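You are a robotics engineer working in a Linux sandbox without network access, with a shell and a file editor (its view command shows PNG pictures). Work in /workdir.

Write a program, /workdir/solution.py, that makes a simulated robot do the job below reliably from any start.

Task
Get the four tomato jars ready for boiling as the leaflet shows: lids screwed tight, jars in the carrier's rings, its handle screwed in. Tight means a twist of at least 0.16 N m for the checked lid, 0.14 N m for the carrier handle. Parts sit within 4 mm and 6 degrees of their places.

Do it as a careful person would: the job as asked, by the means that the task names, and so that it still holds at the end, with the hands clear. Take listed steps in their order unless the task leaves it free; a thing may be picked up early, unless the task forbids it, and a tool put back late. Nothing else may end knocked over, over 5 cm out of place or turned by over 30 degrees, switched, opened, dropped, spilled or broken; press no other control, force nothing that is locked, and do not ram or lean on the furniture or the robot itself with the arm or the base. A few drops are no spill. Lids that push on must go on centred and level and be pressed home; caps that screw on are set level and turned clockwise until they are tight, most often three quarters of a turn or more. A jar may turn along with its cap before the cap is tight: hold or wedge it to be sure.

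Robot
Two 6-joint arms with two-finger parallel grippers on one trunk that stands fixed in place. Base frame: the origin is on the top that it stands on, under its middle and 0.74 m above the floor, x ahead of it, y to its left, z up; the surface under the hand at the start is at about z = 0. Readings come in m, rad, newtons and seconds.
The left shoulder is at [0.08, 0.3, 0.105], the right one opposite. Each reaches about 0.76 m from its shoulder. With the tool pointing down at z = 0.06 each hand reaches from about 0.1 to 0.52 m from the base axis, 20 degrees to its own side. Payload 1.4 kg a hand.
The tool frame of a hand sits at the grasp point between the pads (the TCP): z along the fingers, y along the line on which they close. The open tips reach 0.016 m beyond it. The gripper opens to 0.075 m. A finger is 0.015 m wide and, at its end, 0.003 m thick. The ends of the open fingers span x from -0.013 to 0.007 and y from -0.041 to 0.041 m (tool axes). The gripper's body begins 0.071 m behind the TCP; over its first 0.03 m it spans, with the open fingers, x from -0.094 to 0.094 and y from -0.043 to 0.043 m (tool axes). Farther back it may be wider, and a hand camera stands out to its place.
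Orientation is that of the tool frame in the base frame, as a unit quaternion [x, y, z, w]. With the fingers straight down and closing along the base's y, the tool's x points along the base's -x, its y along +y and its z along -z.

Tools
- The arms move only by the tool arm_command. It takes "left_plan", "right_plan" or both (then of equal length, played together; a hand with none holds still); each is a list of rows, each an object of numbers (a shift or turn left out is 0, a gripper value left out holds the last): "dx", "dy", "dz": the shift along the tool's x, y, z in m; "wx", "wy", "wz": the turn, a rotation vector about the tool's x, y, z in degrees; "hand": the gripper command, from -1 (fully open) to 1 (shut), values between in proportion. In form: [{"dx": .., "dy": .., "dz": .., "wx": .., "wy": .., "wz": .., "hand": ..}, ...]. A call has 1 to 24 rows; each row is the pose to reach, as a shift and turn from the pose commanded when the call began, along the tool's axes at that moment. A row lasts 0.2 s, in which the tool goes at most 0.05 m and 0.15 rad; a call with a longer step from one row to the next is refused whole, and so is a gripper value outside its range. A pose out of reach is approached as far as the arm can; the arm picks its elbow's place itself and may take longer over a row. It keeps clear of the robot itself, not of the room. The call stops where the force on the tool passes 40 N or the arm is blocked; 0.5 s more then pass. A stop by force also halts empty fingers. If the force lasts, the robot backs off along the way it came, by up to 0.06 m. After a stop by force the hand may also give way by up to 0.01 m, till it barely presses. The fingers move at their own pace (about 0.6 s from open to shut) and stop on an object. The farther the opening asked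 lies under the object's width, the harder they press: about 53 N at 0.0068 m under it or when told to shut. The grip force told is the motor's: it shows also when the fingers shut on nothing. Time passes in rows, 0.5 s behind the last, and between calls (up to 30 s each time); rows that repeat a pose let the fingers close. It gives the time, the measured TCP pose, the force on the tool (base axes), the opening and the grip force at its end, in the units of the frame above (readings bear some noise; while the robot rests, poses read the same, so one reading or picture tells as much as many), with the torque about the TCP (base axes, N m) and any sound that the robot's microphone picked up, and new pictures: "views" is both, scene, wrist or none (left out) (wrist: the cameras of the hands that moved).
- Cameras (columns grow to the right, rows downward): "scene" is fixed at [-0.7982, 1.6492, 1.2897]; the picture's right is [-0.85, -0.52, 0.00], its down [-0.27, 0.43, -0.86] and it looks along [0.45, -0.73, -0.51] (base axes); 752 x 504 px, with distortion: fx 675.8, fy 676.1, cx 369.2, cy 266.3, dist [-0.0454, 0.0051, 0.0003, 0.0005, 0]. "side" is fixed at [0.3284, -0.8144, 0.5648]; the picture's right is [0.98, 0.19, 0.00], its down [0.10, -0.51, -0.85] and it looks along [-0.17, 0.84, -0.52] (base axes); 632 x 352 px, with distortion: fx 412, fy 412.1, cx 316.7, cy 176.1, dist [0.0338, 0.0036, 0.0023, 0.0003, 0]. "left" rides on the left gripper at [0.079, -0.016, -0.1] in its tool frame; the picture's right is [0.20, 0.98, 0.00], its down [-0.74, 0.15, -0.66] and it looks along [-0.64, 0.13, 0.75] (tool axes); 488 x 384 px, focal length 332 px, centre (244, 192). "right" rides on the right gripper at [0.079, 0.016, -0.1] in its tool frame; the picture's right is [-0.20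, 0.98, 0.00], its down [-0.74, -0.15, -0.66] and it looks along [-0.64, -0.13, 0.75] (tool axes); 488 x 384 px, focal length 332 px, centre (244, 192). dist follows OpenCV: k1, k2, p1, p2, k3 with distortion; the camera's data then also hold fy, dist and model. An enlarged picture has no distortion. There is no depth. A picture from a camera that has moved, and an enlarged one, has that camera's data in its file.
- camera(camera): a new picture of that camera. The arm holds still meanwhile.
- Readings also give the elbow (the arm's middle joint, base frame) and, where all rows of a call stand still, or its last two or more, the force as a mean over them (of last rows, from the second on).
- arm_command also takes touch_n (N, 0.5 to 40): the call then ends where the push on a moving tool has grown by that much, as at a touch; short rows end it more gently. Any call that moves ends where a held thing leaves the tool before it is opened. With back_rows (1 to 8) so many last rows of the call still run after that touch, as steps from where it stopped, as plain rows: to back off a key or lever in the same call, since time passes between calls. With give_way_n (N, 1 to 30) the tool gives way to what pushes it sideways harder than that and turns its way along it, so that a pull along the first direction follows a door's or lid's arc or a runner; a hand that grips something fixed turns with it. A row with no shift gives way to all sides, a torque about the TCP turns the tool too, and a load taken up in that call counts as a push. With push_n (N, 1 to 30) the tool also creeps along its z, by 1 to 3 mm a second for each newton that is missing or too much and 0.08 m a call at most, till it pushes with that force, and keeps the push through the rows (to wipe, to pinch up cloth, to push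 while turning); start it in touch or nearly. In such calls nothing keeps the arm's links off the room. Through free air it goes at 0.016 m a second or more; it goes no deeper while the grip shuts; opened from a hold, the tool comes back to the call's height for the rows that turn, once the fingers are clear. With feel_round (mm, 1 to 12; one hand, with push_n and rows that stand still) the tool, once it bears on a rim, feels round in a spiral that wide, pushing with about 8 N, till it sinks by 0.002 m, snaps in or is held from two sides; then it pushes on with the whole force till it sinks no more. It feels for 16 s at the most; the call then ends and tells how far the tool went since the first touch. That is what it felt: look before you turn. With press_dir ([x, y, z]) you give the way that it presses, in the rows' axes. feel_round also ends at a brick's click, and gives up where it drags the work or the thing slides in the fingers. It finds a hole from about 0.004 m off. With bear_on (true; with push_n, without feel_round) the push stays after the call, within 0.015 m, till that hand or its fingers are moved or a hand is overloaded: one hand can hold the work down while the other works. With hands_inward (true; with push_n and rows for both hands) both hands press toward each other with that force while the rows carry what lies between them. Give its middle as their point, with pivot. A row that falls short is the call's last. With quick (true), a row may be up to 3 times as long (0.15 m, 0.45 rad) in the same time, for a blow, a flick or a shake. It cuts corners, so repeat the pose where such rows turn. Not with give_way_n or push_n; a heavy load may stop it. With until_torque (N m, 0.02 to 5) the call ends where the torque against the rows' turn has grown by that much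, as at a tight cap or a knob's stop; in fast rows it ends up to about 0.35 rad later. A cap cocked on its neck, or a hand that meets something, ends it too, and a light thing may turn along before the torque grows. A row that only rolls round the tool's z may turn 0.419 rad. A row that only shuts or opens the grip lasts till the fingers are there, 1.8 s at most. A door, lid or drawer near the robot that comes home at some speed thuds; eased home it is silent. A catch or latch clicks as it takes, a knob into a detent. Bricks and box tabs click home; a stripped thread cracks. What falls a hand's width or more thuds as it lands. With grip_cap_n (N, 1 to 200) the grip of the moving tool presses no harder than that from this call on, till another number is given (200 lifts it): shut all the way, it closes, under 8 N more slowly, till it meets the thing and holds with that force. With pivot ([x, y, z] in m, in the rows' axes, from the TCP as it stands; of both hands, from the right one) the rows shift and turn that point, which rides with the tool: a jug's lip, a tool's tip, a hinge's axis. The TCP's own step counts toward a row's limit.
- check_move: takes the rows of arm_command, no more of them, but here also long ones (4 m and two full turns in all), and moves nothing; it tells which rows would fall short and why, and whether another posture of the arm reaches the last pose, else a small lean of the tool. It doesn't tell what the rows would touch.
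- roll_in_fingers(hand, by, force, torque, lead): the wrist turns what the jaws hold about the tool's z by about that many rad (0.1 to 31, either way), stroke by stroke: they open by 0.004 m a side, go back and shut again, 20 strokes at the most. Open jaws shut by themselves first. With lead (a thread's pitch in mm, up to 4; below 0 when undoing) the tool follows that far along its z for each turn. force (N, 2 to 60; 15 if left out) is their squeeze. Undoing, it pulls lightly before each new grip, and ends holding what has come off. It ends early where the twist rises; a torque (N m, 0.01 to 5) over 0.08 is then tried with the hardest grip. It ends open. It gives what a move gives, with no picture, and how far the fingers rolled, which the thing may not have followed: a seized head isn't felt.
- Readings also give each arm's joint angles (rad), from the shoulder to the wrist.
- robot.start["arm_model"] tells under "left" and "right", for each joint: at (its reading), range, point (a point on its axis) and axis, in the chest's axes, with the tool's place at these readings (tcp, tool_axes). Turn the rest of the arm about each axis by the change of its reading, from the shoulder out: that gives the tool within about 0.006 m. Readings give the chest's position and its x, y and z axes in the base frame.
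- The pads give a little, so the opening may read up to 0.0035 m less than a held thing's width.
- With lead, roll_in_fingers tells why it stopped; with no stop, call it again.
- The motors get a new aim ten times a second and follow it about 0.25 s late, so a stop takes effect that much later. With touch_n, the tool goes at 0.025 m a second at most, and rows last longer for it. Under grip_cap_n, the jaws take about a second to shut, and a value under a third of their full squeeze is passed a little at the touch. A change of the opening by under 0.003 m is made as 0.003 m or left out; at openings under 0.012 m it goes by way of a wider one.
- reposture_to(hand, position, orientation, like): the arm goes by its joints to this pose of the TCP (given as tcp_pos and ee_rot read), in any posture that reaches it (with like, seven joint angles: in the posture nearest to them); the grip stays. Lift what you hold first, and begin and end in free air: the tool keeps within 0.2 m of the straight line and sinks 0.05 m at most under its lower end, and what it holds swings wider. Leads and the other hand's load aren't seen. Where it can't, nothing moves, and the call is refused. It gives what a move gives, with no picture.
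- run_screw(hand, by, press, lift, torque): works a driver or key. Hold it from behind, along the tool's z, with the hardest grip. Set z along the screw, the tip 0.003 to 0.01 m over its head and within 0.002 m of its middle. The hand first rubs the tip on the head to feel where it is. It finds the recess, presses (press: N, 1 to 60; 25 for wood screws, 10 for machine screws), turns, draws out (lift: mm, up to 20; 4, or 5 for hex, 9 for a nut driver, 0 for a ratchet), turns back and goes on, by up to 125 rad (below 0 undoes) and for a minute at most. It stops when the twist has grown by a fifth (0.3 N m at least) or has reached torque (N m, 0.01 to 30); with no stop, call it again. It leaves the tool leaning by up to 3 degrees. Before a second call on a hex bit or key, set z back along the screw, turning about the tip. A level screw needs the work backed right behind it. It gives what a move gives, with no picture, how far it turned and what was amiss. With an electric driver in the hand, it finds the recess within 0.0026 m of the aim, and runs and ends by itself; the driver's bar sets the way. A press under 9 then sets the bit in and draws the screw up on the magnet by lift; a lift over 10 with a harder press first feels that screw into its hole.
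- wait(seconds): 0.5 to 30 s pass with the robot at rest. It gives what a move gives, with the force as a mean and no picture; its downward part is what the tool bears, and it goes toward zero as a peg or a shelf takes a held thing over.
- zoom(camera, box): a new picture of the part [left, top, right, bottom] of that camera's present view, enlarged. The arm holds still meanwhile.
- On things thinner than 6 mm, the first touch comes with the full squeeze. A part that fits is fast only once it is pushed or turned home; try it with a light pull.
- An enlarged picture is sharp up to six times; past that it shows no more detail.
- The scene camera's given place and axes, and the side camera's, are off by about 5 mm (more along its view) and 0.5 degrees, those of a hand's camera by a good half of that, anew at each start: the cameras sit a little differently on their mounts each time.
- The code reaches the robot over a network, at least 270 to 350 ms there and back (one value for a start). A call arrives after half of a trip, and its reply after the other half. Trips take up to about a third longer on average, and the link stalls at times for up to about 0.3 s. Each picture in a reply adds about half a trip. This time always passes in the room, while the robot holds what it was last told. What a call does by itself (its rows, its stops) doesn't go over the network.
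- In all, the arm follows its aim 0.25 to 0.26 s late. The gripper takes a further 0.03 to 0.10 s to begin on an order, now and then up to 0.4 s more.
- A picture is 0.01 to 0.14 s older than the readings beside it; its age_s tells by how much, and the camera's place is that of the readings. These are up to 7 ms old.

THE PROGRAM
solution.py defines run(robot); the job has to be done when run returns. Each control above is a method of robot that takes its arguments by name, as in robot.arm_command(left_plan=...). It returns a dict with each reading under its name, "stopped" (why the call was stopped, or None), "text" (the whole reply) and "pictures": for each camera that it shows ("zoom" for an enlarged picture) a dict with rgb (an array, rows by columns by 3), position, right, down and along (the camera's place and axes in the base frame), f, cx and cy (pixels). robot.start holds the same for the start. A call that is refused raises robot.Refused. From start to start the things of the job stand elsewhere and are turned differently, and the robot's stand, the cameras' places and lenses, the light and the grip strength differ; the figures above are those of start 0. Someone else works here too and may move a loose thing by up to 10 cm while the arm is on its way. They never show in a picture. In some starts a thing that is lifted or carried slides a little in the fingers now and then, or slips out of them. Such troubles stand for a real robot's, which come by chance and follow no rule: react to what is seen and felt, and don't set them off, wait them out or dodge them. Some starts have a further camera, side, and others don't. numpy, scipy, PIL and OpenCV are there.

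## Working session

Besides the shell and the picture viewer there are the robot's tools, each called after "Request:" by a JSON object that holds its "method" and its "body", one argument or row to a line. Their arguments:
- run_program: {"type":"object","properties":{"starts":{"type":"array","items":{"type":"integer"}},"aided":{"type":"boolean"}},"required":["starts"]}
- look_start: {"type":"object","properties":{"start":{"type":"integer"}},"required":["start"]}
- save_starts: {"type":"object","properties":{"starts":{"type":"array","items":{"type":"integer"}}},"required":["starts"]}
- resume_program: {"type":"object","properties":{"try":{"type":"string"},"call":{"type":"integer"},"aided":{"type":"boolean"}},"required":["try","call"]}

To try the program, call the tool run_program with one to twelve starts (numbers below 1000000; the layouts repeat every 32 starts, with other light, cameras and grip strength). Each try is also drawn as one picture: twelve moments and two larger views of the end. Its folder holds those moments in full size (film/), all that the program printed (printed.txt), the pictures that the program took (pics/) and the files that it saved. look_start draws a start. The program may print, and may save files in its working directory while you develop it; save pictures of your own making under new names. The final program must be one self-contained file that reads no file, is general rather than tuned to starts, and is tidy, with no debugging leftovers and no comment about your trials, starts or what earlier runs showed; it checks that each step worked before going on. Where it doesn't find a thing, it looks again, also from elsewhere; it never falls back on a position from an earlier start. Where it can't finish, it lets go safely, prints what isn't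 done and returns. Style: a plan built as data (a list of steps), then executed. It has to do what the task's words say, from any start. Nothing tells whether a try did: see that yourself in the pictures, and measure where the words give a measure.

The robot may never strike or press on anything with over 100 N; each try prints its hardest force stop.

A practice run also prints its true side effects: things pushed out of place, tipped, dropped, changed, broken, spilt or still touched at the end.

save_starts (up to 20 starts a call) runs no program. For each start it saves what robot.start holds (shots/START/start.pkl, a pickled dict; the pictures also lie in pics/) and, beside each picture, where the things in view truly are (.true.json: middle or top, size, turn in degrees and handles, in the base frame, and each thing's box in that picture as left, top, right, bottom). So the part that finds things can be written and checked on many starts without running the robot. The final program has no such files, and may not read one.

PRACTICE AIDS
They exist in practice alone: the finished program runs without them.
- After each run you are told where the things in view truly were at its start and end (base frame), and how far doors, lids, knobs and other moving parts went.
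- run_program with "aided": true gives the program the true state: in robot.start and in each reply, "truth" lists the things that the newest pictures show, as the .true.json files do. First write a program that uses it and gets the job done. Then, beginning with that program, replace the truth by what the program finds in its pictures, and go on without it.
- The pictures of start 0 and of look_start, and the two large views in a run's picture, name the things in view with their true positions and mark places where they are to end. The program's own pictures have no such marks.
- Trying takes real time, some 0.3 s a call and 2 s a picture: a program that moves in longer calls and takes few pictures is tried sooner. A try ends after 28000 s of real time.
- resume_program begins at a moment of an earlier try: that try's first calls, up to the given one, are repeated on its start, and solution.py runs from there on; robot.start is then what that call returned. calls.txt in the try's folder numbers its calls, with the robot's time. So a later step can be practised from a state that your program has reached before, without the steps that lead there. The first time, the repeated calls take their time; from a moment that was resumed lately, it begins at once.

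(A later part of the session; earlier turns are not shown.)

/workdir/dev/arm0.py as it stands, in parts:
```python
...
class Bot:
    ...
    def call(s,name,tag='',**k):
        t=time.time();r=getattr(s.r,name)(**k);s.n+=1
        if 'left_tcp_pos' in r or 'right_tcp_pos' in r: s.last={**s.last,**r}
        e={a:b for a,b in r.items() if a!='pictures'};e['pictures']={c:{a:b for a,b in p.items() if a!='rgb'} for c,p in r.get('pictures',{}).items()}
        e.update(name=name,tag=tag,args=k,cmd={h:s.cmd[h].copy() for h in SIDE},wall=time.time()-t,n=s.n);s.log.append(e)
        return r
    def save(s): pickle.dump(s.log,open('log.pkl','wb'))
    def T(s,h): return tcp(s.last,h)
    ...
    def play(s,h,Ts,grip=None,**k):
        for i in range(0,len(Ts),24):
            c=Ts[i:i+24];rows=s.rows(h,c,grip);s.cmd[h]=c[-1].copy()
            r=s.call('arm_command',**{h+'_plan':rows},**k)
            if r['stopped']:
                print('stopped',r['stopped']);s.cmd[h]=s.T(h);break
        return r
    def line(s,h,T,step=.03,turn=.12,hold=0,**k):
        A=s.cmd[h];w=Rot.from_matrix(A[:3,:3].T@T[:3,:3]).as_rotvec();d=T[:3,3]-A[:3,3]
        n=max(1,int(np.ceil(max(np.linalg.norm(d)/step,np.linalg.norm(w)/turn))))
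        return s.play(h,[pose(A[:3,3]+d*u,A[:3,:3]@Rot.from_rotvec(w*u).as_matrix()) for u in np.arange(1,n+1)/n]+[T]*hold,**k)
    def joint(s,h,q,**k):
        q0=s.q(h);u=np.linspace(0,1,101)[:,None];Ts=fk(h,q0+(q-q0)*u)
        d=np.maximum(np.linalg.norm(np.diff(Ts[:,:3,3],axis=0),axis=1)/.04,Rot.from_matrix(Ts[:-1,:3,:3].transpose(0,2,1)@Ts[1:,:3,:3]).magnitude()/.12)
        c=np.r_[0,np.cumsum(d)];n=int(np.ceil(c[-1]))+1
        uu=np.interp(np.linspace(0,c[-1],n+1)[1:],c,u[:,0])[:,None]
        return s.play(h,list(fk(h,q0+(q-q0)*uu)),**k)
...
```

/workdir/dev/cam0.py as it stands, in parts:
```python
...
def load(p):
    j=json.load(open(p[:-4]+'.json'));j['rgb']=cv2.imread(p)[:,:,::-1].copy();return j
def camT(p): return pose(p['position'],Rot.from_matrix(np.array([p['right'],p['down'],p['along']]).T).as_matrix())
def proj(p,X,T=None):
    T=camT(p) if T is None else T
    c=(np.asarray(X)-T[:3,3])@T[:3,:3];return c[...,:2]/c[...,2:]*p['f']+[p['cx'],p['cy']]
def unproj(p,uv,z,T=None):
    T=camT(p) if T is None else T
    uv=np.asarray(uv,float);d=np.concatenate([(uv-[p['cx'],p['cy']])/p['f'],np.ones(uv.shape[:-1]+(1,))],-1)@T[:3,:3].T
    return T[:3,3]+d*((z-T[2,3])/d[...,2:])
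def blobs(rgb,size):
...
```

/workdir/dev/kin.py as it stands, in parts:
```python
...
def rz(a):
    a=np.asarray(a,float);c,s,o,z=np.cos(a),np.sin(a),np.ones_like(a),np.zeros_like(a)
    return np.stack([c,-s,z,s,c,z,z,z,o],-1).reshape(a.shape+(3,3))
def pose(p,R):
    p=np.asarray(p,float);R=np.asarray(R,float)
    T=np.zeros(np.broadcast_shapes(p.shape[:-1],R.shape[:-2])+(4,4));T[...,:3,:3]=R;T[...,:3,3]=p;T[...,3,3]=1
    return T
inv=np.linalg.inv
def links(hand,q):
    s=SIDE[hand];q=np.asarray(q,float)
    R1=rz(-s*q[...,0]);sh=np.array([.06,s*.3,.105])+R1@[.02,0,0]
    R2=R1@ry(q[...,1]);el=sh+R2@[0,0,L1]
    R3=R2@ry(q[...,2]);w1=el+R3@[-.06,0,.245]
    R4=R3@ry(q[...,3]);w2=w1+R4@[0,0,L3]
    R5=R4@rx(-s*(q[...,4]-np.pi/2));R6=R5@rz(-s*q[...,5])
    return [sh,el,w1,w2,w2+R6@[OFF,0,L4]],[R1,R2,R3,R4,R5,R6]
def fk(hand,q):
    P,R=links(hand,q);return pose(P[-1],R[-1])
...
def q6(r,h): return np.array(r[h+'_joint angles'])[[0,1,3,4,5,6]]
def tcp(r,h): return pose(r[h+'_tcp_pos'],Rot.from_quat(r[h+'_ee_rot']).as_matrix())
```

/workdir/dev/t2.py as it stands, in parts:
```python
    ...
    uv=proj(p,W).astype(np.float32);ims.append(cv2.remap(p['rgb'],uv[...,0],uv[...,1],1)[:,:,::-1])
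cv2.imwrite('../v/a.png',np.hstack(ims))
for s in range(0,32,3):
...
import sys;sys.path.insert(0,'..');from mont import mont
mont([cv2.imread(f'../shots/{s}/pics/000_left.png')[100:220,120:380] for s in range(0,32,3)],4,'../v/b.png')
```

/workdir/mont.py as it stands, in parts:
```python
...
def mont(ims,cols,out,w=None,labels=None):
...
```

View /workdir/v/a.png

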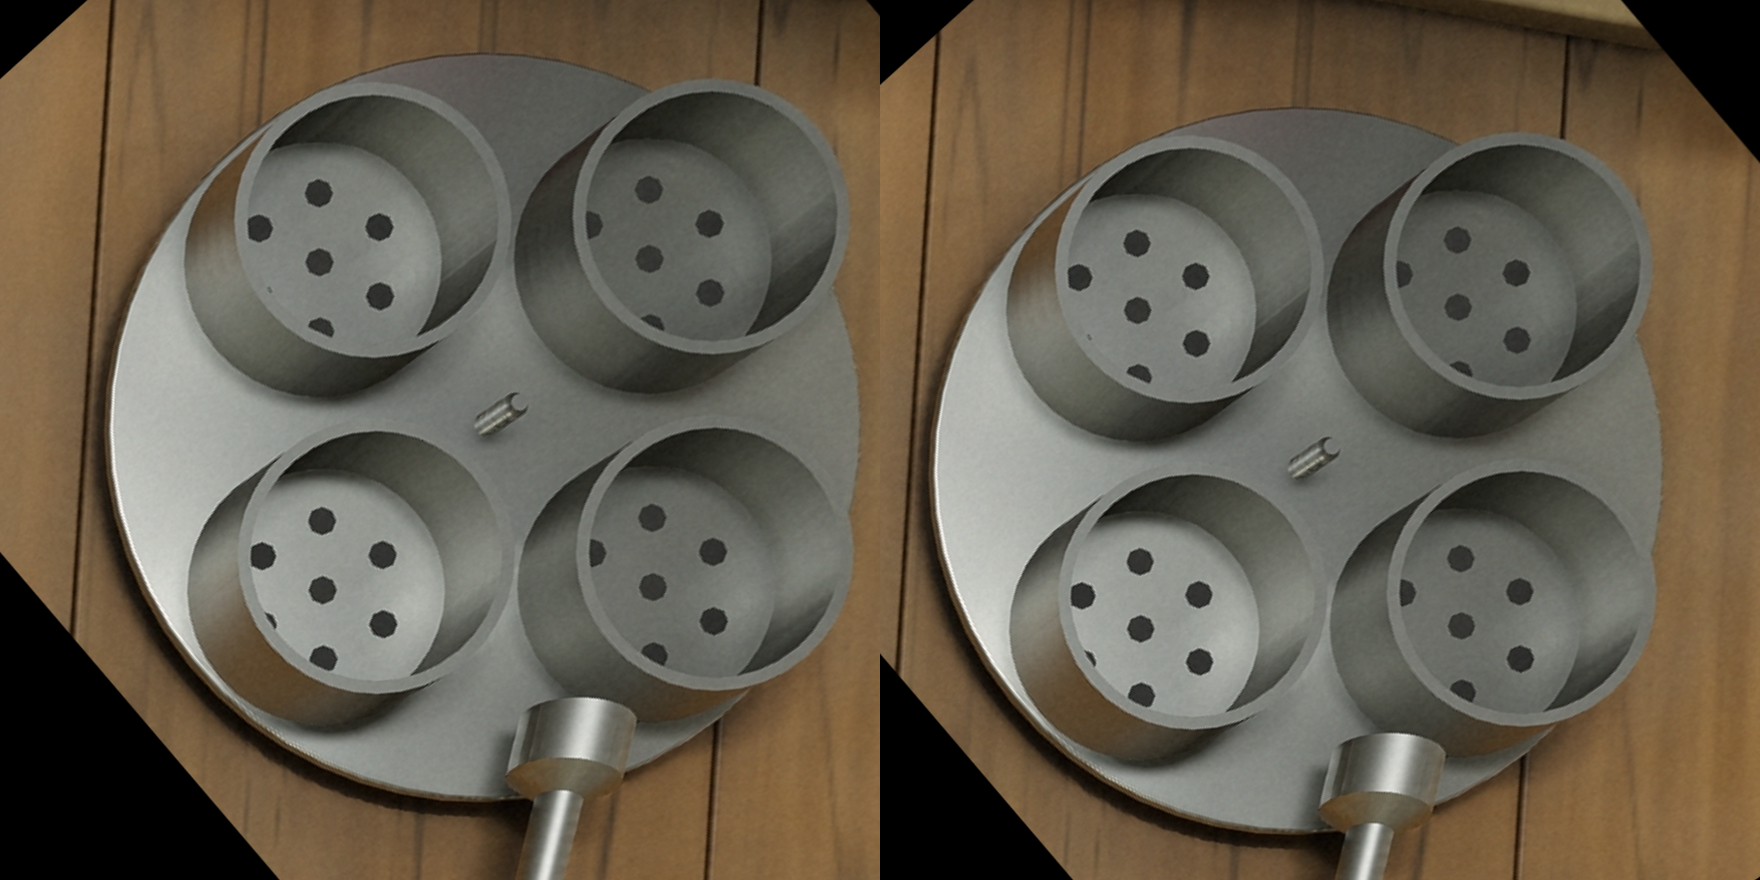

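View /workdir/v/b.png

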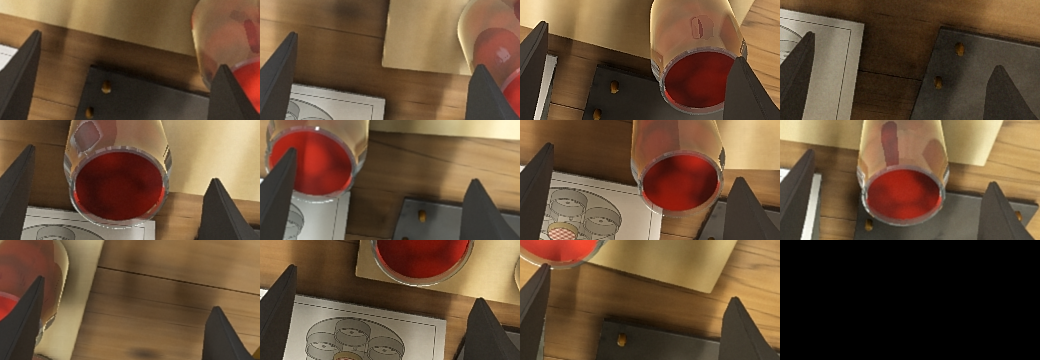

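```bash
cd /workdir/dev; cat > t3.py <<'E'
from cam0 import *
import glob,sys
from scipy.optimize import least_squares
from scipy.spatial import cKDTree
a=np.arange(6)*np.pi/3;hexa=np.r_[[[0,0]],.017*np.c_[np.cos(a),np.sin(a)]]
H=np.concatenate([hexa+.041*np.array(s) for s in [(1,1),(-1,1),(-1,-1),(1,-1)]]);H=np.c_[H,np.full(28,.005)]
def twist(x): return pose(x[:3],Rot.from_rotvec(x[3:]).as_matrix())
def solve(p,W):
    b=blobs(p['rgb'],15)
    hs=cv2.cvtColor(p['rgb'],cv2.COLOR_RGB2HSV)
    b=b[[cv2.blur(hs[...,1],(7,7))[int(v),int(u)]<70 for u,v,_ in b]]
    T0=camT(p);X=unproj(p,b[:,:2],.005)[:,:2];ok=np.linalg.norm(X-W.mean(0)[:2],axis=1)<.13;b=b[ok];X=X[ok]
    if len(X)<8: return
    tr=cKDTree(X);hyp=[]
    for yaw in np.radians([-8,-4,0,4,8]):
        Wr=(W-W.mean(0))@rz(yaw).T+W.mean(0)
        g=np.mgrid[-.04:.04:.003,-.04:.04:.003].reshape(2,-1).T
        s=np.exp(-(tr.query(Wr[None,:,:2]+g[:,None])[0]/.004)**2).sum(1)
        for i in np.argsort(-s)[:6]: hyp.append((s[i],Wr+np.r_[g[i],0]))
    hyp.sort(key=lambda h:-h[0]);best=None;t2=cKDTree(b[:,:2])
    for _,Wr in hyp[:12]:
        uv=proj(p,Wr);x=np.zeros(6)
        for tol in [7,5,3,1.5,1]:
            d,j=t2.query(uv);m=d<tol
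            if m.sum()<6: break
            x=least_squares(lambda x:np.r_[(proj(p,W[m],T0@twist(x))-b[j[m],:2]).ravel(),x*3],x,method='lm').x
            uv=proj(p,W,T0@twist(x))
        else:
            d,j=t2.query(uv);m=d<1
            if best is None or m.sum()>best[0]: best=(m.sum(),d[m].mean(),T0@twist(x),np.where(m)[0],b[j[m],:2])
    return best
if __name__=='__main__':
  for run in sys.argv[1:]:
    log=pickle.load(open(f'../runs/{run}/log.pkl','rb'));out=[]
    for k,e in enumerate(log):
        if e['name']!='camera': continue
        h=e['tag'];p=load(f'../runs/{run}/pics/%03d_{h}.png'%(e['n']*0+int(sorted(glob.glob(f'../runs/{run}/pics/*_[lr]*.png'))[2+len(out)].split('/')[-1][:3])))
        c=[t for t in e['truth'] if t['name']=='jar carrier'][0]
        W=H@rz(np.radians(c['yaw'])).T+[*c['centre'][:2],0]
        r=solve(p,W);prev=[x for x in log[:k] if x['name']=='arm_command'][-1]
        out.append(dict(h=h,q=q6(prev,h),T=tcp(prev,h),cam=camT(p),r=r,W=W,p={k:v for k,v in p.items() if k!='rgb'},prev=prev))
        if r is None: print('none');continue
        X=inv(tcp(prev,h))@camT(p);Tt=r[2]@inv(X);T=tcp(prev,h)
        print(h,r[0],'%.2f'%r[1],'dp',np.round((Tt-T)[:3,3]*1e3,1),'drot(tool)',np.degrees(Rot.from_matrix(T[:3,:3].T@Tt[:3,:3]).as_rotvec()).round(1),q6(prev,h).round(2))
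    pickle.dump(out,open(f'{run}.pkl','wb'))
E
python3 t3.py 004_start24; python3 t3.py 004_start22 | awk 'NR%3==0'
```

```text
left 18 0.22 dp [-6.4 18.5  4.4] drot(tool) [-0.5  0.7  1.5] [ 0.37 -0.79  2.11  1.38  1.46 -1.4 ]
left 19 0.25 dp [-12.6  -5.7   2.7] drot(tool) [-0.6 -1.1  1.5] [ 0.96 -0.6   2.15  1.21  1.79  1.31]
left 22 0.26 dp [-7.1 13.5  7.2] drot(tool) [-1.   1.1  1.4] [ 0.58 -0.24  1.85  1.46  1.5  -0.82]
left 28 0.29 dp [ 6.3 -6.4  9.4] drot(tool) [-0.3 -1.1  1.4] [0.04 0.18 1.74 1.48 1.08 1.33]
left 20 0.28 dp [-11.4  12.5   3.1] drot(tool) [-1.2  0.4  1.2] [ 0.75 -0.51  2.16  1.22  1.53 -0.26]
left 25 0.28 dp [-3.7 -5.1  9.6] drot(tool) [-0.7 -1.   1.3] [ 0.29 -0.32  2.05  1.32  1.12  1.22]
left 21 0.23 dp [-14.4   7.7   3.6] drot(tool) [-1.1  0.3  1.3] [ 0.53 -0.52  1.96  1.4   1.35  0.04]
left 22 0.33 dp [-12.8   5.7   4.5] drot(tool) [-1.6 -0.3  1.4] [ 0.75 -0.34  2.05  1.24  1.34  0.36]
left 21 0.32 dp [ 0.2 15.9  5.9] drot(tool) [-0.1  1.3  1.3] [ 0.57 -0.2   1.84  1.47  1.38 -1.29]
left 27 0.29 dp [  0.9 -10.2   8.6] drot(tool) [-0.2 -1.6  1.4] [ 0.42 -0.01  1.74  1.45  1.27  1.57]
left 18 0.24 dp [-12.8  -1.3   6.1] drot(tool) [-0.7 -0.1  1.4] [-0.09 -0.47  2.13  1.36  1.13  0.26]
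left 25 0.30 dp [-9.5 -6.2  7.2] drot(tool) [-0.9 -1.   1.4] [ 0.56 -0.18  1.86  1.35  1.44  1.  ]
left 22 0.31 dp [-11.   -7.1   4.6] drot(tool) [-0.6 -1.2  1.5] [ 0.86 -0.25  1.9   1.18  1.61  1.35]
left 26 0.31 dp [-10.7  -3.7   7.4] drot(tool) [-1.3 -0.9  1.3] [ 0.65 -0.    1.71  1.47  1.49  0.65]
left 22 0.23 dp [-12.7  -6.5   3.7] drot(tool) [-0.7 -1.3  1.4] [ 1.04 -0.25  1.81  1.49  1.72  1.28]
left 23 0.29 dp [-10.4   4.6   8.9] drot(tool) [-1.   0.3  1.2] [-0.07 -0.15  1.96  1.47  1.17 -0.24]
left 28 0.29 dp [ 2.9  6.2 13.3] drot(tool) [-0.1  1.6  1.4] [ 1.34 -0.06  1.75  1.48  2.04 -1.36]
left 24 0.36 dp [ 0.1 -6.3  9.4] drot(tool) [-0.6 -0.7  1.2] [ 0.09 -0.21  2.07  1.23  1.19  1.29]
left 24 0.32 dp [-12.6  -1.4   6.3] drot(tool) [-1.2 -0.3  1. ] [ 0.34 -0.58  2.1   1.25  1.23  0.67]
left 15 0.24 dp [-12.9  12.7  -0.1] drot(tool) [-1.   0.7  1.1] [ 0.5  -0.66  2.16  1.22  1.28 -0.32]
left 28 0.29 dp [-2.2 -4.6 10.7] drot(tool) [ 0.1 -0.5  1.4] [-0.04 -0.77  2.2   1.34  1.15  1.58]
left 23 0.27 dp [-7.7 -5.5 11.1] drot(tool) [ 0.  -0.7  1.1] [ 0.37 -0.68  1.8   1.45  1.42  1.49]
right 14 0.30 dp [-3.2 -4.3 -1.1] drot(tool) [-0.   0.2 -0.9] [ 1.16  0.02  1.93  0.54  1.72 -1.27]
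right 19 0.26 dp [-2.5 -2.5  1.7] drot(tool) [ 0.3  0.5 -0.7] [ 1.14  0.08  1.5   1.33  1.43 -1.46]
right 17 0.27 dp [-3.3 -1.3  0.9] drot(tool) [ 0.5 -0.1 -0.7] [ 1.08  0.35  1.22  1.28  1.67 -0.89]
right 14 0.35 dp [-6.6 -2.9 -0.5] drot(tool) [ 1.  -0.6 -0.7] [ 1.31 -0.09  1.74  1.03  1.78  0.41]
right 8 0.24 dp [-1.6 -6.3  0.1] drot(tool) [ 0.2  0.4 -1.1] [ 0.91 -0.17  2.    0.73  1.15 -1.38]
right 22 0.25 dp [-2.2 -1.5  0.8] drot(tool) [ 0.4 -1.4 -1.1] [0.88 0.37 1.14 1.22 0.97 1.08]
right 23 0.35 dp [-0.8 -5.3 -0.3] drot(tool) [-0.1 -1.2 -0.8] [0.89 0.07 1.87 0.56 1.22 1.63]
right 16 0.27 dp [-0.5 -4.1  1.8] drot(tool) [-0.1  0.2 -0.7] [ 1.08 -0.11  1.68  0.9   1.49 -1.43]
right 26 0.29 dp [-1.  -0.2  0.2] drot(tool) [ 0.5 -1.3 -0.9] [0.92 0.7  0.66 1.48 1.01 0.96]
right 15 0.21 dp [ 1.6 -2.5 -0.3] drot(tool) [ 0.3  0.5 -0.6] [ 0.9   0.42  1.21  1.36  1.07 -1.4 ]
right 21 0.32 dp [-3.2  1.9 -1.3] drot(tool) [ 0.8 -0.6 -0.5] [1.33 0.73 0.64 1.49 1.74 0.81]
right 21 0.25 dp [-5.   0.1  1.3] drot(tool) [ 0.4  0.2 -0.7] [ 1.22  0.38  0.89  1.47  1.72 -1.02]
right 20 0.26 dp [-6.   0.1  1.5] drot(tool) [ 0.2  0.6 -0.8] [ 1.38  0.18  1.25  1.37  1.76 -1.02]
right 18 0.26 dp [-6.6 -2.6  1.7] drot(tool) [ 0.7 -0.9 -1. ] [ 1.2  -0.07  1.54  1.15  1.58  0.74]
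right 23 0.32 dp [-2.6 -1.   0.9] drot(tool) [ 0.9 -0.5 -0.6] [ 1.05  0.46  1.02  1.45  1.48 -0.12]
right 18 0.24 dp [-1.9 -0.6 -0.8] drot(tool) [ 0.8 -0.5 -0.6] [1.23 0.52 1.   1.44 1.39 0.12]
right 19 0.21 dp [-3.1 -3.3  1.2] drot(tool) [-0.   0.2 -0.9] [ 1.02 -0.03  1.66  0.87  1.53 -1.47]
right 27 0.31 dp [-2.3 -3.9 -0.9] drot(tool) [-0.3 -1.1 -0.9] [0.92 0.13 1.87 0.65 1.06 1.88]
right 27 0.31 dp [-2.7  0.9 -0.1] drot(tool) [ 0.1  0.5 -0.4] [ 1.29  0.65  0.79  1.48  1.88 -1.06]
right 18 0.21 dp [-1.1 -2.9  0.5] drot(tool) [ 0.5  0.4 -0.7] [ 1.03  0.24  1.41  1.16  1.36 -0.97]
right 10 0.16 dp [ -3.7 -21.3  -0.8] drot(tool) [ 0.4  0.4 -0.9] [ 1.38 -0.21  2.01  0.82  1.62 -0.81]
right 23 0.32 dp [-1.6 -1.1 -1. ] drot(tool) [ 0.3 -1.2 -0.7] [1.06 0.53 1.15 1.23 1.42 0.95]
left 19 0.33 dp [-0.6 -7.8  2.4] drot(tool) [ 3.8 -1.8  0.3] [ 0.6  -0.19  1.9   1.12  1.38  1.6 ]
left 11 0.34 dp [-16.5 -13.7   0.2] drot(tool) [-3.3 -2.  -1.1] [ 1.19 -0.56  2.23  1.02  1.77 -0.55]
left 27 0.34 dp [ 1.1 -2.7 -2.6] drot(tool) [ 3.1 -0.8  1.5] [0.34 0.02 2.05 0.85 0.91 1.76]
left 21 0.30 dp [ -5.6 -12.7  -3.4] drot(tool) [-2.5 -3.2 -0.6] [ 0.7   0.12  1.61  1.37  1.42 -0.22]
left 16 0.26 dp [ -6.8 -14.5   8.9] drot(tool) [ 2.8 -1.1 -0.9] [ 1.16 -0.38  2.12  0.74  1.8   1.78]
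left 23 0.35 dp [ -4.4 -18.4  -2.4] drot(tool) [ 0.8 -3.7 -0.7] [0.97 0.27 1.38 1.32 1.51 0.73]
left 17 0.30 dp [ -1.2 -14.    3.2] drot(tool) [ 2.6 -2.2 -1. ] [ 0.88 -0.25  1.96  1.13  1.62  1.37]
right 18 0.31 dp [ 0.2 -7.6 -7.9] drot(tool) [1.2 1.7 1.7] [ 0.52 -0.49  2.14  1.1   1.09  0.61]
right 24 0.33 dp [  5.8 -10.   -9.8] drot(tool) [-3.5 -0.3  0.6] [ 1.01 -0.06  1.46  1.32  1.56 -1.55]
right 24 0.30 dp [ 0.2 -8.1 -8.9] drot(tool) [1.6 1.5 1.6] [ 0.77 -0.08  1.92  0.9   1.1   0.71]
right 25 0.35 dp [  2.   -5.2 -10.1] drot(tool) [ 2.2 -1.6  1.4] [ 0.71 -0.18  2.14  0.8   1.18  1.87]
right 15 0.23 dp [  2.4 -12.7  -8.7] drot(tool) [-1.4  2.3  1.5] [ 0.87 -0.25  1.91  1.1   1.25 -0.59]
right 12 0.24 dp [-0.3 -8.3 -6.1] drot(tool) [-0.6  2.2  1.3] [ 0.48 -0.21  1.9   1.26  1.27 -0.26]
right 21 0.30 dp [  2.8 -11.8  -7.3] drot(tool) [2.  1.6 0.4] [1.17 0.3  1.36 1.36 1.62 0.78]
```

```bash
cd /workdir/dev; cat > t4.py <<'E'
from t3 import *
def grav(h,q):
    """rough gravity torques of the joints"""
    def U(q):
        P,R=links(h,q)
        return 9.81*(1.0*(P[0][2]+P[1][2])/2+.9*(P[1][2]+P[2][2])/2+.45*(P[2][2]+P[3][2])/2+.7*(P[3]+R[5]@[.005,0,.07])[2])
    return np.array([(U(q-d)-U(q+d))/2e-4 for d in np.eye(6)*1e-4])
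for run in sys.argv[1:]:
  D=pickle.load(open(run+'.pkl','rb'))
  for h in SIDE:
    E=[d for d in D if d['h']==h and d['r'] is not None and d['r'][0]>=14]
    X=np.mean([inv(d['T'])@d['cam'] for d in E],0);X=pose(X[:3,3],Rot.from_matrix(X[:3,:3]).as_matrix())
    G=np.array([grav(h,d['q']) for d in E]);Q=np.array([d['q'] for d in E])
    qc=np.array([ik(h,d['prev']['cmd'][h])[0] for d in E])
    for mode in ['off','off+grav','off+grav+lash','off+grav+scale','off+grav+lag']:
        def cams(x):
            q=Q+x[:6]
            if 'grav' in mode: q=q+G*x[15:21]
            if 'lash' in mode: q=q+np.tanh(G/.03)*x[21:27]
            if 'scale' in mode: q=q+(Q-Q.mean(0))*x[21:27]
            if 'lag' in mode: q=q+np.sign(qc-Q)*x[21:27]
            return twist(np.r_[x[12:14],0,0,0,x[14]])@fk(h,q)@X@twist(x[6:12])
        def res(x):
            C=cams(x)
            return np.concatenate([(proj(d['p'],d['W'][d['r'][3]],c)-d['r'][4]).ravel() for d,c in zip(E,C)]+[x[:6]/.05,x[6:9]/.003,x[9:12]/.006,x[12:14]/.0005,x[14:15]/.01,x[15:]/.02])
        s=least_squares(res,np.zeros(27),loss='soft_l1');x=s.x;C=cams(x)
        e=np.array([np.r_[((d['r'][2]@inv(X))[:3,3]-(c@inv(X))[:3,3])*1e3,np.degrees(Rot.from_matrix(c[:3,:3].T@d['r'][2][:3,:3]).as_rotvec())] for d,c in zip(E,C)])
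        print(run,h,mode,'px %.2f'%np.median(np.abs(s.fun)),'mad',np.median(np.abs(e),0).round(2),'off',np.degrees(x[:6]).round(1),'cam',(x[6:9]*1e3).round(1),np.degrees(x[9:12]).round(1),'g',np.degrees(x[15:21]).round(2),np.degrees(x[21:]).round(2))
E
python3 t4.py 004_start24 004_start22 | sed 's/  */ /g'
```

```text
004_start24 left off px 0.58 mad [3.17 1.72 1.24 0.55 1.04 0.58] off [ 0. 2. -0.1 -0.2 0.9 -0.7] cam [ -2.2 -6.5 -19.7] [-1. -0.2 -0. ] g [0. 0. 0. 0. 0. 0.] [0. 0. 0. 0. 0. 0.]
004_start24 left off+grav px 0.54 mad [1.13 0.72 0.65 0.19 0.34 0.22] off [ 0.3 1. -5.1 1. 0.9 -0.9] cam [ -1.8 -9.8 -12.8] [-0.5 -0.2 -0.1] g [ 0. -0.01 0.92 0.57 1.8 0.25] [0. 0. 0. 0. 0. 0.]
004_start24 left off+grav+lash px 0.47 mad [0.85 0.8 0.48 0.18 0.28 0.21] off [ 0.3 1. -3.2 0.9 0.8 -0.9] cam [ -1.4 -9.6 -13.3] [-0.5 -0.3 -0.1] g [ 0. -0.04 0.58 0.32 1.43 0.04] [ 0. 0.09 -0.36 0.12 0.03 0.08]
004_start24 left off+grav+scale px 0.39 mad [0.84 1.34 0.54 0.26 0.41 0.24] off [ 0.2 1.9 -4.4 -0.1 0.9 -0.8] cam [ -1.5 -6.1 -15.9] [-0.4 -0.2 -0.1] g [ 0. -0.87 1.13 0.91 -0.25 0.28] [ 0.2 6.63 1.14 1.76 -0.24 -0.05]
004_start24 left off+grav+lag px 0.49 mad [0.81 0.94 0.56 0.18 0.24 0.19] off [ 0.4 0.6 -6.3 1.1 0.9 -0.7] cam [ -1.7 -9.5 -11.8] [-0.3 -0.2 -0.1] g [-0. 0.03 1.24 0.64 2.46 0.32] [ 0.07 -0.13 -0.05 0.01 0.03 -0.02]
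004_start24 right off px 0.52 mad [2.97 0.79 1.69 0.73 0.27 0.5 ] off [-0. 0.4 1. -1.4 -0.2 -0.7] cam [ 0.8 2.3 -5.6] [-0.5 0. -0. ] g [0. 0. 0. 0. 0. 0.] [0. 0. 0. 0. 0. 0.]
004_start24 right off+grav px 0.46 mad [2.37 1.23 1.99 0.71 0.21 0.42] off [ 0.1 0.3 0.8 -1.4 -0.2 -0.6] cam [ 0.8 0.7 -3.3] [-0.4 0. -0. ] g [ 0. -0.02 0.03 0.3 0.9 0.77] [0. 0. 0. 0. 0. 0.]
004_start24 right off+grav+lash px 0.49 mad [2.24 1.24 1.75 0.64 0.22 0.4 ] off [ 0.2 0.6 0.6 -1.2 -0.2 -0.8] cam [ 1.1 1.2 -4.3] [-0.5 -0. -0.1] g [-0. -0.04 0.02 0.16 -0.41 0. ] [ 0. 0.09 0.09 -0.18 0.14 0.24]
004_start24 right off+grav+scale px 0.43 mad [2.21 1.22 0.51 0.64 0.27 0.34] off [-0.2 -2.3 0.4 -0.9 -0.1 -0.6] cam [ 0.8 0.5 -1.6] [-0.2 -0. -0.1] g [ 0. 0.3 0.13 0.96 -1.02 0.02] [ 0.75 -0.2 1. 0.99 -1.03 -0.07]
004_start24 right off+grav+lag px 0.42 mad [2.37 1.14 1.94 0.68 0.2 0.46] off [ 0.1 0.3 0.6 -1.3 -0.2 -0.6] cam [ 0.5 0.4 -2.9] [-0.4 0.1 0. ] g [-0. -0.01 0.04 0.35 1.13 1.04] [-0.01 -0.01 -0.02 -0.03 0.03 -0.02]
004_start22 left off px 0.78 mad [3.82 0.85 0.75 0.7 0.64 0.42] off [ 2.4 1. 0.1 -3.7 0.7 1.1] cam [-6.8 0.7 -0.8] [-0.3 0.3 0.4] g [0. 0. 0. 0. 0. 0.] [0. 0. 0. 0. 0. 0.]
004_start22 left off+grav px 0.60 mad [2.25 0.88 0.85 0.49 0.5 0.27] off [ 3.1 1.3 1. -3.7 0.7 0.9] cam [-6.1 -3.6 2.9] [-0.4 0.2 0.4] g [ 0. -0.16 -0.39 0.82 0.38 0.76] [0. 0. 0. 0. 0. 0.]
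004_start22 left off+grav+lash px 0.63 mad [2.15 0.61 0.93 0.46 0.44 0.22] off [ 3.1 1.2 0.9 -3.7 0.8 1.1] cam [-6.3 -3.2 2.7] [-0.4 0.2 0.4] g [ 0. -0.16 -0.42 0.77 -0.05 -0.05] [-0. 0.18 0.14 0.05 0.07 0.4 ]
004_start22 left off+grav+scale px 0.53 mad [1.47 1.52 0.96 0.52 0.36 0.27] off [ 2.9 5. -0.6 -4.9 0.5 1.2] cam [-6.6 -0.5 0.3] [-0.2 0.3 0.5] g [-0. -1.6 0.39 1.24 2.44 0.55] [ 0.34 10.01 0.65 1.73 1.56 0.08]
004_start22 left off+grav+lag px 0.54 mad [2.1 0.74 0.94 0.37 0.49 0.26] off [ 3.2 1.3 1. -3.4 0.7 0.9] cam [-6.1 -3.9 2.6] [-0.5 0.2 0.4] g [ 0. -0.14 -0.44 0.86 0.49 1.24] [ 0.09 0.1 -0.15 -0.37 0.08 0.03]
004_start22 right off px 0.63 mad [0.71 1.19 0.65 0.22 0.31 0.22] off [-1.9 0.8 0.7 2. -0.1 0.7] cam [ 1.1 -4. -1.5] [-0.7 -0. -0.1] g [0. 0. 0. 0. 0. 0.] [0. 0. 0. 0. 0. 0.]
004_start22 right off+grav px 0.52 mad [0.9 0.87 0.61 0.26 0.28 0.09] off [-1.7 1. 0.1 2.1 -0.2 0.7] cam [-0. -5.9 2.3] [-0.4 0.1 0.1] g [ 0. -0.1 -0.04 0.57 1.17 3.64] [0. 0. 0. 0. 0. 0.]
004_start22 right off+grav+lash px 0.52 mad [0.87 0.89 1. 0.24 0.24 0.18] off [-1.9 0.6 0.9 1.8 -0.3 0.9] cam [ 0.4 -5.9 1.4] [-0.6 0. 0. ] g [-0. -0.09 -0.15 0.47 0.3 0.06] [-0. 0.1 0.14 0.1 0.14 0.5 ]
004_start22 right off+grav+scale px 0.48 mad [0.86 0.63 0.4 0.23 0.18 0.11] off [-2. -0. -1. 1.8 -0.3 0.8] cam [-0.1 -4.4 1.8] [-0.2 0. 0. ] g [-0. 0.02 0.37 1.37 0.95 2.92] [ 0.26 1.19 1.09 1.74 -0.09 0.06]
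004_start22 right off+grav+lag px 0.45 mad [0.97 0.77 0.76 0.33 0.27 0.19] off [-1.9 0.7 1.4 1.8 -0.3 0.9] cam [-0.1 -5.2 1.7] [-0.4 0. 0.1] g [-0. -0.1 -0.23 0.64 1.65 1.4 ] [-0.01 -0.04 0.02 0.03 0.11 0.14]
```

```bash
cd /workdir/dev; cat > t5.py <<'E'
from t3 import *
def grav(h,q):
    def U(q):
        P,R=links(h,q)
        return 9.81*(1.0*(P[0][2]+P[1][2])/2+.9*(P[1][2]+P[2][2])/2+.45*(P[2][2]+P[3][2])/2+.7*(P[3]+R[5]@[.005,0,.07])[2])
    return np.array([(U(q-d)-U(q+d))/2e-4 for d in np.eye(6)*1e-4])
RC=np.repeat(np.array([(1,1),(-1,1),(-1,-1),(1,-1)]),7,0);HX=np.tile(hexa/.017,(4,1))
for run in sys.argv[1:]:
  D=pickle.load(open(run+'.pkl','rb'))
  for h in SIDE:
    E=[d for d in D if d['h']==h and d['r'] is not None and d['r'][0]>=15]
    X=np.mean([inv(d['T'])@d['cam'] for d in E],0);X=pose(X[:3,3],Rot.from_matrix(X[:3,:3]).as_matrix())
    G=np.array([grav(h,d['q']) for d in E]);Q=np.array([d['q'] for d in E])
    c=[t for t in E[0]['prev']['truth'] if t['name']=='jar carrier'][0] if 'truth' in E[0]['prev'] and E[0]['prev']['truth'] else None
    W0=E[0]['W'];cen=W0.mean(0);yaw=np.arctan2(*(W0[1]-W0[0])[[1,0]])
    for mode in ['off','off+grav','off+grav+f','off+grav+base']:
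        def cams(x):
            q=Q+x[:6]
            if 'grav' in mode: q=q+G*x[15:21]
            B=twist(x[21:27]*.1) if 'base' in mode else np.eye(4)
            return B@fk(h,q)@X@twist(x[6:12])
        def res(x,each=False):
            C=cams(x);W=np.c_[RC*(.041+x[27])+HX*(.017+x[28]),np.full(28,x[29])]@rz(yaw+x[14]).T+cen+[x[12],x[13],0]
            r=[(proj({**d['p'],'f':332*(1+x[30]*('+f' in mode))},W[d['r'][3]],c)-d['r'][4]-.5).ravel() for d,c in zip(E,C)]
            if each: return np.array([np.sqrt((a**2).mean()) for a in r])
            return np.concatenate(r+[x[:6]/.05,x[6:9]/.003,x[9:12]/.006,x[12:14]/.0005,x[14:15]/.01,x[15:]/.02])
        s=least_squares(res,np.zeros(31),loss='soft_l1');x=s.x;C=cams(x)
        print(run,h,mode,'px %.2f'%np.median(np.abs(s.fun)),'off',np.degrees(x[:6]).round(1),'cam',(x[6:9]*1e3).round(1),np.degrees(x[9:12]).round(1),'g',np.degrees(x[15:21]).round(2),(x[21:27]*100).round(1),'geo',(x[27:]*1e3).round(2),(x[12:14]*1e3).round(1))
        if mode=='off+grav':print(res(x,1).round(1))
E
python3 t5.py 004_start24 004_start22 | sed 's/  */ /g'
```

```text
004_start24 left off px 0.52 off [ 0.4 0.3 0.5 0.1 0.7 -0.7] cam [ -1.1 -4.7 -14.9] [-0.7 -0.4 -0.2] g [ 0. 0. 0. -0. -0. 0.] [-0. 0. -0. 0. -0. 0.] geo [-1.06 -0.19 5.67 0. ] [-4.9 0.5]
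004_start24 left off+grav px 0.38 off [ 0.6 -0.7 -2.2 0.7 0.8 -0.7] cam [ -1.8 -3.8 -13.2] [-0.3 -0.3 -0.1] g [-0. 0.21 0.59 0.22 0.69 0.28] [-0. 0. -0. -0. -0. 0.] geo [-1.11 -0.21 7.79 0. ] [-5.6 0.9]
[0.3 0.7 0.8 0.4 0.5 0.6 1.1 0.8 0.7 0.2 0.6 0.3 0.6 0.2 0.5 0.9 0.2 1.1 0.8 0.9 0.3 0.4]
004_start24 left off+grav+f px 0.38 off [ 0.6 -0.7 -2.1 0.7 0.8 -0.7] cam [ -1.8 -3.5 -14.2] [-0.3 -0.3 -0.1] g [0. 0.21 0.58 0.22 0.69 0.25] [-0. 0. 0. 0. -0. 0.] geo [-1.12 -0.2 7.77 3.88] [-5.6 0.9]
004_start24 left off+grav+base px 0.33 off [ 0.5 -0.8 -1.4 0.5 0.8 -0.7] cam [ -1.8 -2.7 -12.6] [-0.2 -0.3 -0.1] g [-0. 0.26 0.5 0.27 0.87 0.29] [ 6.5 -1.9 -0.1 2.7 -9.1 -0.7] geo [-1.37 -0.31 9.86 0. ] [-0.1 0.1]
004_start24 right off px 0.38 off [-0.1 0.4 0.6 -0.9 -0.2 -0.7] cam [ 0.4 3.1 -3.7] [-0.4 0. -0. ] g [-0. 0. 0. 0. -0. 0.] [-0. -0. 0. -0. 0. -0.] geo [-0.63 -0.02 3.66 0. ] [0.1 0.2]
004_start24 right off+grav px 0.39 off [-0.1 -0.2 0.4 -0.9 -0.2 -0.6] cam [ 0.6 2.5 -2.1] [-0.2 -0. -0.1] g [0. 0.05 0.1 0.19 0.78 0.31] [ 0. -0. -0. -0. 0. 0.] geo [-0.65 -0.03 3.05 0. ] [0. 0.]
[0.4 1.6 0.7 1.5 0.8 0.2 0.5 0.6 0.6 0.4 0.5 0.5 0.4 0.5 0.3 0.5 1.7 0.5]
004_start24 right off+grav+f px 0.40 off [-0.1 -0.2 0.4 -0.9 -0.2 -0.6] cam [ 0.5 2.5 -1.8] [-0.3 -0. -0.1] g [0. 0.04 0.1 0.18 0.74 0.33] [ 0. 0. 0. -0. 0. -0.] geo [-0.65 -0.03 3.09 -1.27] [0. 0.]
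004_start24 right off+grav+base px 0.33 off [-0.2 -0.1 0.2 -0.9 -0.2 -0.6] cam [ 0.5 2.6 -2.3] [-0.3 -0. -0. ] g [-0. 0.05 0.15 0.12 0.69 0.4 ] [ 0. 0.4 -0. -2.4 -12.5 0. ] geo [-0.67 -0.05 4.95 0. ] [-0. -0.]
004_start22 left off px 0.54 off [ 2.4 -0.3 -0.1 -3.1 0.7 0.9] cam [-6.2 0.5 1.5] [-0.2 0.2 0.3] g [ 0. -0. -0. -0. 0. 0.] [-0. 0. -0. 0. -0. 0.] geo [-0.55 0.04 7.62 0. ] [ 1.2 -7.3]
004_start22 left off+grav px 0.55 off [ 2.1 -1.8 1.8 -3.7 0.7 0.9] cam [-6.3 0.7 4.1] [0.1 0.2 0.3] g [ 0. 0.15 -0.19 0.9 1.07 -0.57] [ 0. 0. -0. 0. -0. 0.] geo [-0.87 -0.1 5.98 0. ] [ 1.2 -4.5]
[1.7 1. 0.5 0.6 0.4 0.5 0.7 0.9 0.5 0.6 0.7 0.5 0.7 0.9 1. 0.7 0.4]
004_start22 left off+grav+f px 0.55 off [ 2.1 -1.8 1.8 -3.7 0.7 0.9] cam [-6.3 0.7 4.1] [0.1 0.2 0.3] g [ 0. 0.15 -0.19 0.9 1.07 -0.57] [ 0. 0. -0. -0. 0. 0.] geo [-0.87 -0.1 5.98 0.21] [ 1.2 -4.5]
004_start22 left off+grav+base px 0.49 off [ 0.7 -0.9 1.4 -3.8 0.7 0.8] cam [-6.1 0.1 4.1] [0.1 0.2 0.3] g [ 0. 0.08 -0.18 0.91 0.89 -0.53] [-9.1 1.1 -0.1 2.9 -9.5 0.7] geo [-0.62 0. 6.11 0. ] [ 0.1 -0.1]
004_start22 right off px 0.50 off [-1.9 0.2 -0.1 2.8 -0.2 0.8] cam [-0.5 -1.7 0.7] [-0.3 0.1 0.1] g [ 0. 0. -0. -0. -0. 0.] [-0. -0. 0. 0. 0. 0.] geo [-0.63 -0.08 9.02 0. ] [-0.6 -5.3]
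004_start22 right off+grav px 0.50 off [-1.6 0.8 -0.4 2.4 -0.3 0.8] cam [-0.4 -4.9 3.4] [-0.2 0. 0.1] g [ 0. -0.07 0.03 0.58 1.14 2.22] [-0. -0. -0. 0. -0. -0.] geo [-0.37 0.03 2.2 0. ] [-0.5 -1.1]
[0.4 0.4 1.1 1.4 1. 1.3 1.2 1.2 1.9 0.6 0.6 0.4 0.4 1.6 0.5 0.5 1.1 0.7 0.6 0.3 0.3]
004_start22 right off+grav+f px 0.49 off [-1.6 0.7 -0.2 2.4 -0.3 0.8] cam [-0.3 -4.6 2. ] [-0.2 0. 0. ] g [ 0. -0.06 0.02 0.62 1.2 2.34] [ 0. -0. 0. -0. 0. -0.] geo [-0.39 0.02 2.05 6.09] [-0.6 -1.4]
004_start22 right off+grav+base px 0.47 off [-1. 0.2 0.1 2.5 -0.3 0.8] cam [-0.5 -3.9 3.7] [-0.2 0. 0.1] g [0. 0.01 0.01 0.62 1.42 1.87] [ 5.8 1.5 -0. -0. -4.9 0.6] geo [-0.65 -0.09 4.71 0. ] [-0.1 -0.1]
```

```bash
cd /workdir; cat > solution.py <<'E'
import sys
sys.path.insert(0,'/workdir/dev')
from arm0 import *
from cam0 import proj,camT
def run(robot):
    b=Bot(robot);rng=np.random.default_rng(0);h='left'
    sc=robot.start['pictures']['scene'];cp=np.array(sc['position'])
    b.line(h,pose(b.cmd[h][:3,3]+[0,0,.03],b.cmd[h][:3,:3]))
    def zoom(c,r,tag):
        uv=proj(sc,c);k=r*sc['f']/np.linalg.norm(c-cp)
        b.call('zoom',tag=tag,camera='scene',box=[int(uv[0]-k),int(uv[1]-k),int(uv[0]+k),int(uv[1]+k)])
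    for ax,grip in [([1,0,0],-1),([0,1,0],-1),([0,-1,0],-1),([-1,0,0],-1),([-1,0,0],1)]:
        q=rng.uniform([-1.4,-1.2,.6,-1.5,.3,-2],[1.4,1.0,2.6,1.5,2.8,2],(400000,6));T=fk(h,q)
        c=T[:,:3,3]-.1*T[:,:3,2];v=cp-c;v/=np.linalg.norm(v,axis=1)[:,None];a=np.einsum('ij,ij->i',T[:,:3,:3]@np.array(ax,float),v)
        P,_=links(h,q);ok=(T[:,2,3]>.2)&(T[:,2,3]<.3)&(T[:,0,3]<.4)&(T[:,0,3]>.2)&(np.abs(T[:,1,3]-.2)<.2)&(P[3][:,2]>.25)&(P[3][:,0]<.45)&(P[3][:,0]>.1)
        i=np.argmax(np.where(ok,a-.002*np.abs(q-b.q(h)).sum(1),-9))
        b.joint(h,q[i],grip=grip);b.play(h,[b.cmd[h]]*3)
        zoom(c[i],.15,str(ax));b.call('camera',camera=h)
    zoom(np.array([.06,.3,.05]),.12,'base')
    zoom(np.array([.0,.0,.1]),.2,'mast')
    zoom(np.array([.6,.12,.1]),.25,'leaf')
    b.save()
E
python3 - <<'E'
import pickle,numpy as np
for s in range(32):
    st=pickle.load(open(f'/workdir/shots/{s}/start.pkl','rb'));print(s,st['pictures']['scene']['position'].round(2),st['pictures']['side']['position'].round(2),end=' | ')
E
```

```text
0 [-0.8   1.65  1.29] [ 0.33 -0.81  0.56] | 1 [1.38 0.52 1.27] [ 0.05 -0.74  0.35] | 2 [-0.27 -0.47  0.79] [-0.19 -1.14  0.5 ] | 3 [0.68 0.46 0.86] [-0.85 -1.67  1.  ] | 4 [1.07 0.36 1.12] [-0.9  -0.96  0.79] | 5 [0.85 0.59 1.18] [-0.63 -0.72  0.55] | 6 [ 0.9  -0.13  0.79] [-0.35 -1.07  0.44] | 7 [-0.59 -0.79  1.03] [-0.39  0.66  0.43] | 8 [-0.21 -0.28  0.9 ] [-0.08  0.9   0.53] | 9 [-0.42 -0.69  1.08] [-0.2   0.93  0.56] | 10 [-0.32 -0.92  1.45] [-0.59 -0.84  0.61] | 11 [-0.29 -0.7   1.02] [-0.9   1.8   0.84] | 12 [0.96 0.41 0.68] [-0.99 -0.97  0.73] | 13 [ 1.11 -0.11  1.16] [-0.53 -1.37  0.44] | 14 [-0.41  0.63  1.06] [-0.47 -0.96  0.55] | 15 [-0.4   0.86  1.48] [ 0.37 -0.78  0.45] | 16 [-0.06 -0.47  0.82] [0.29 1.02 0.47] | 17 [-0.55 -0.84  0.85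] [ 0.39 -1.33  0.41] | 18 [-0.52 -0.71  0.83] [0.09 0.97 0.39] | 19 [-0.17 -0.67  0.8 ] [-0.34 -1.21  0.45] | 20 [-0.5   0.92  0.68] [ 1.25 -0.64  0.68] | 21 [-0.34 -0.64  1.09] [-0.38  0.58  0.46] | 22 [-0.5   0.89  1.41] [-0.44 -0.97  0.6 ] | 23 [ 0.99 -0.86  1.38] [-0.57 -0.87  0.51] | 24 [ 0.79 -0.06  0.94] [-0.45 -0.9   0.7 ] | 25 [ 0.87 -0.35  0.7 ] [-0.55 -0.93  0.43] | 26 [-0.35  0.94  1.49] [-0.28  1.19  0.49] | 27 [-0.3  -1.19  1.15] [-0.73 -0.8   0.4 ] | 28 [-0.2  -0.67  1.11] [-0.47  1.13  0.5 ] | 29 [ 0.73 -0.19  0.96] [-0.43 -0.87  0.71] | 30 [1.02 0.1  0.67] [ 0.01 -0.81  0.34] | 31 [-0.29 -0.95  1.38] [-0.56 -0.8   0.62] | 
```

Request:
{"method": "run_program", "body": {
  "starts": [25]
}}

```text
start 25: the program ran to its end; ended at 47 s after 26 calls; force stops 0; side effects: none; picture: runs/005_start25/film.png
truly, at the start (base frame, m): jar carrier middle [0.28, 0.124, 0.016], turned 55.0 degrees; tomato jar middle [0.297, 0.423, 0.051], turned 164.0 degrees; tomato jar middle [0.258, 0.316, 0.051], turned -40.0 degrees; tomato jar middle [0.407, 0.455, 0.051], turned 128.0 degrees; tomato jar middle [0.395, 0.327, 0.051], turned -90.0 degrees; checked lid middle [0.225, -0.064, 0.016], turned -180.0 degrees; checked lid middle [0.15, -0.176, 0.006], turned -164.0 degrees; checked lid middle [0.453, -0.094, 0.016], turned -164.0 degrees; checked lid middle [0.373, -0.089, 0.016], turned 108.0 degrees; carrier handle middle [0.453, -0.214, 0.019], turned -42.0 degrees; jar board middle [0.335, 0.377, 0.005], turned -90.0 degrees; lid board middle [0.335, -0.123, 0.011], turned -90.0 degrees; preserves leaflet middle [0.595, 0.127, 0.133], turned -90.0 degrees; trivet base middle [0.575, 0.467, 0.011], turned -90.0 degrees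; pressure plate middle [0.325, -0.251, -0.244], turned -90.0 degrees; press pan middle [0.2, 0.127, -0.194], turned -90.0 degrees
truly, at the end (base frame, m): jar carrier middle [0.28, 0.124, 0.016], turned 55.0 degrees; tomato jar middle [0.297, 0.423, 0.051], turned 164.0 degrees; tomato jar middle [0.258, 0.316, 0.051], turned -40.0 degrees; tomato jar middle [0.407, 0.455, 0.051], turned 128.0 degrees; tomato jar middle [0.395, 0.327, 0.051], turned -90.0 degrees; checked lid middle [0.225, -0.064, 0.016], turned -180.0 degrees; checked lid middle [0.15, -0.176, 0.006], turned -164.0 degrees; checked lid middle [0.453, -0.094, 0.016], turned -164.0 degrees; checked lid middle [0.373, -0.089, 0.016], turned 108.0 degrees; carrier handle middle [0.453, -0.214, 0.019], turned -42.0 degrees; lid board middle [0.335, -0.123, 0.011], turned -90.0 degrees; jar board middle [0.335, 0.377, 0.005], turned -90.0 degrees; pressure plate middle [0.325, -0.251, -0.244], turned -90.0 degrees; trivet base middle [0.575, 0.467, 0.011], turned -90.0 degrees; preserves leaflet middle [0.595, 0.127, 0.133], turned -90.0 degrees
```

```bash
cd /workdir/dev; cat > t6.py <<'E'
from cam0 import *
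import glob,sys
sys.path.insert(0,'..');from mont import mont
run='../runs/005_start25';log=pickle.load(open(run+'/log.pkl','rb'));zs=sorted(glob.glob(run+'/pics/*zoom.png'));k=0;ims=[]
for i,e in enumerate(log):
    if e['name']!='zoom': continue
    p=load(zs[k]);k+=1
    if e['tag'][0]!='[': ims.append(p['rgb'][:,:,::-1].copy());continue
    ax=np.array(eval(e['tag']));T=tcp([x for x in log[:i] if x['name']=='arm_command'][-1],'left')
    u=np.array([0,1,0]) if ax[0] else np.array([1,0,0])
    s=.0005;a,z=np.meshgrid(np.arange(-.14,.14,s),np.arange(-.3,.04,s))
    W=(a[...,None]*u+z[...,None]*[0,0,1])@T[:3,:3].T+T[:3,3];uv=proj(p,W).astype(np.float32)
    im=cv2.remap(p['rgb'],uv[...,0],uv[...,1],1)[:,:,::-1].copy();im=(255*(im/255)**.6).astype(np.uint8)
    for v in np.arange(-.3,.04,.02):
        y=int(round((v+.3)/s));cv2.line(im,(0,y),(560,y),(0,255,0) if abs(v)>1e-6 else (0,0,255),1);cv2.putText(im,'%d'%round(v*1e3),(0,y),0,.4,(255,0,0))
    for v in np.arange(-.14,.14,.02):
        x=int(round((v+.14)/s));cv2.line(im,(x,0),(x,680),(0,255,0) if abs(v)>1e-6 else (0,0,255),1);cv2.putText(im,'%d'%round(v*1e3),(x,670),0,.4,(255,0,0))
    v=inv(T)@np.r_[p['position'],1];cv2.putText(im,str((v[:3]-[0,0,-.1]).round(2)),(100,20),0,.6,(0,0,255),2)
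    ims.append(im)
mont(ims[:5],3,'../v/a.png');mont(ims[5:],3,'../v/b.png',600)
E
python3 t6.py
```

```text
(no output)
```

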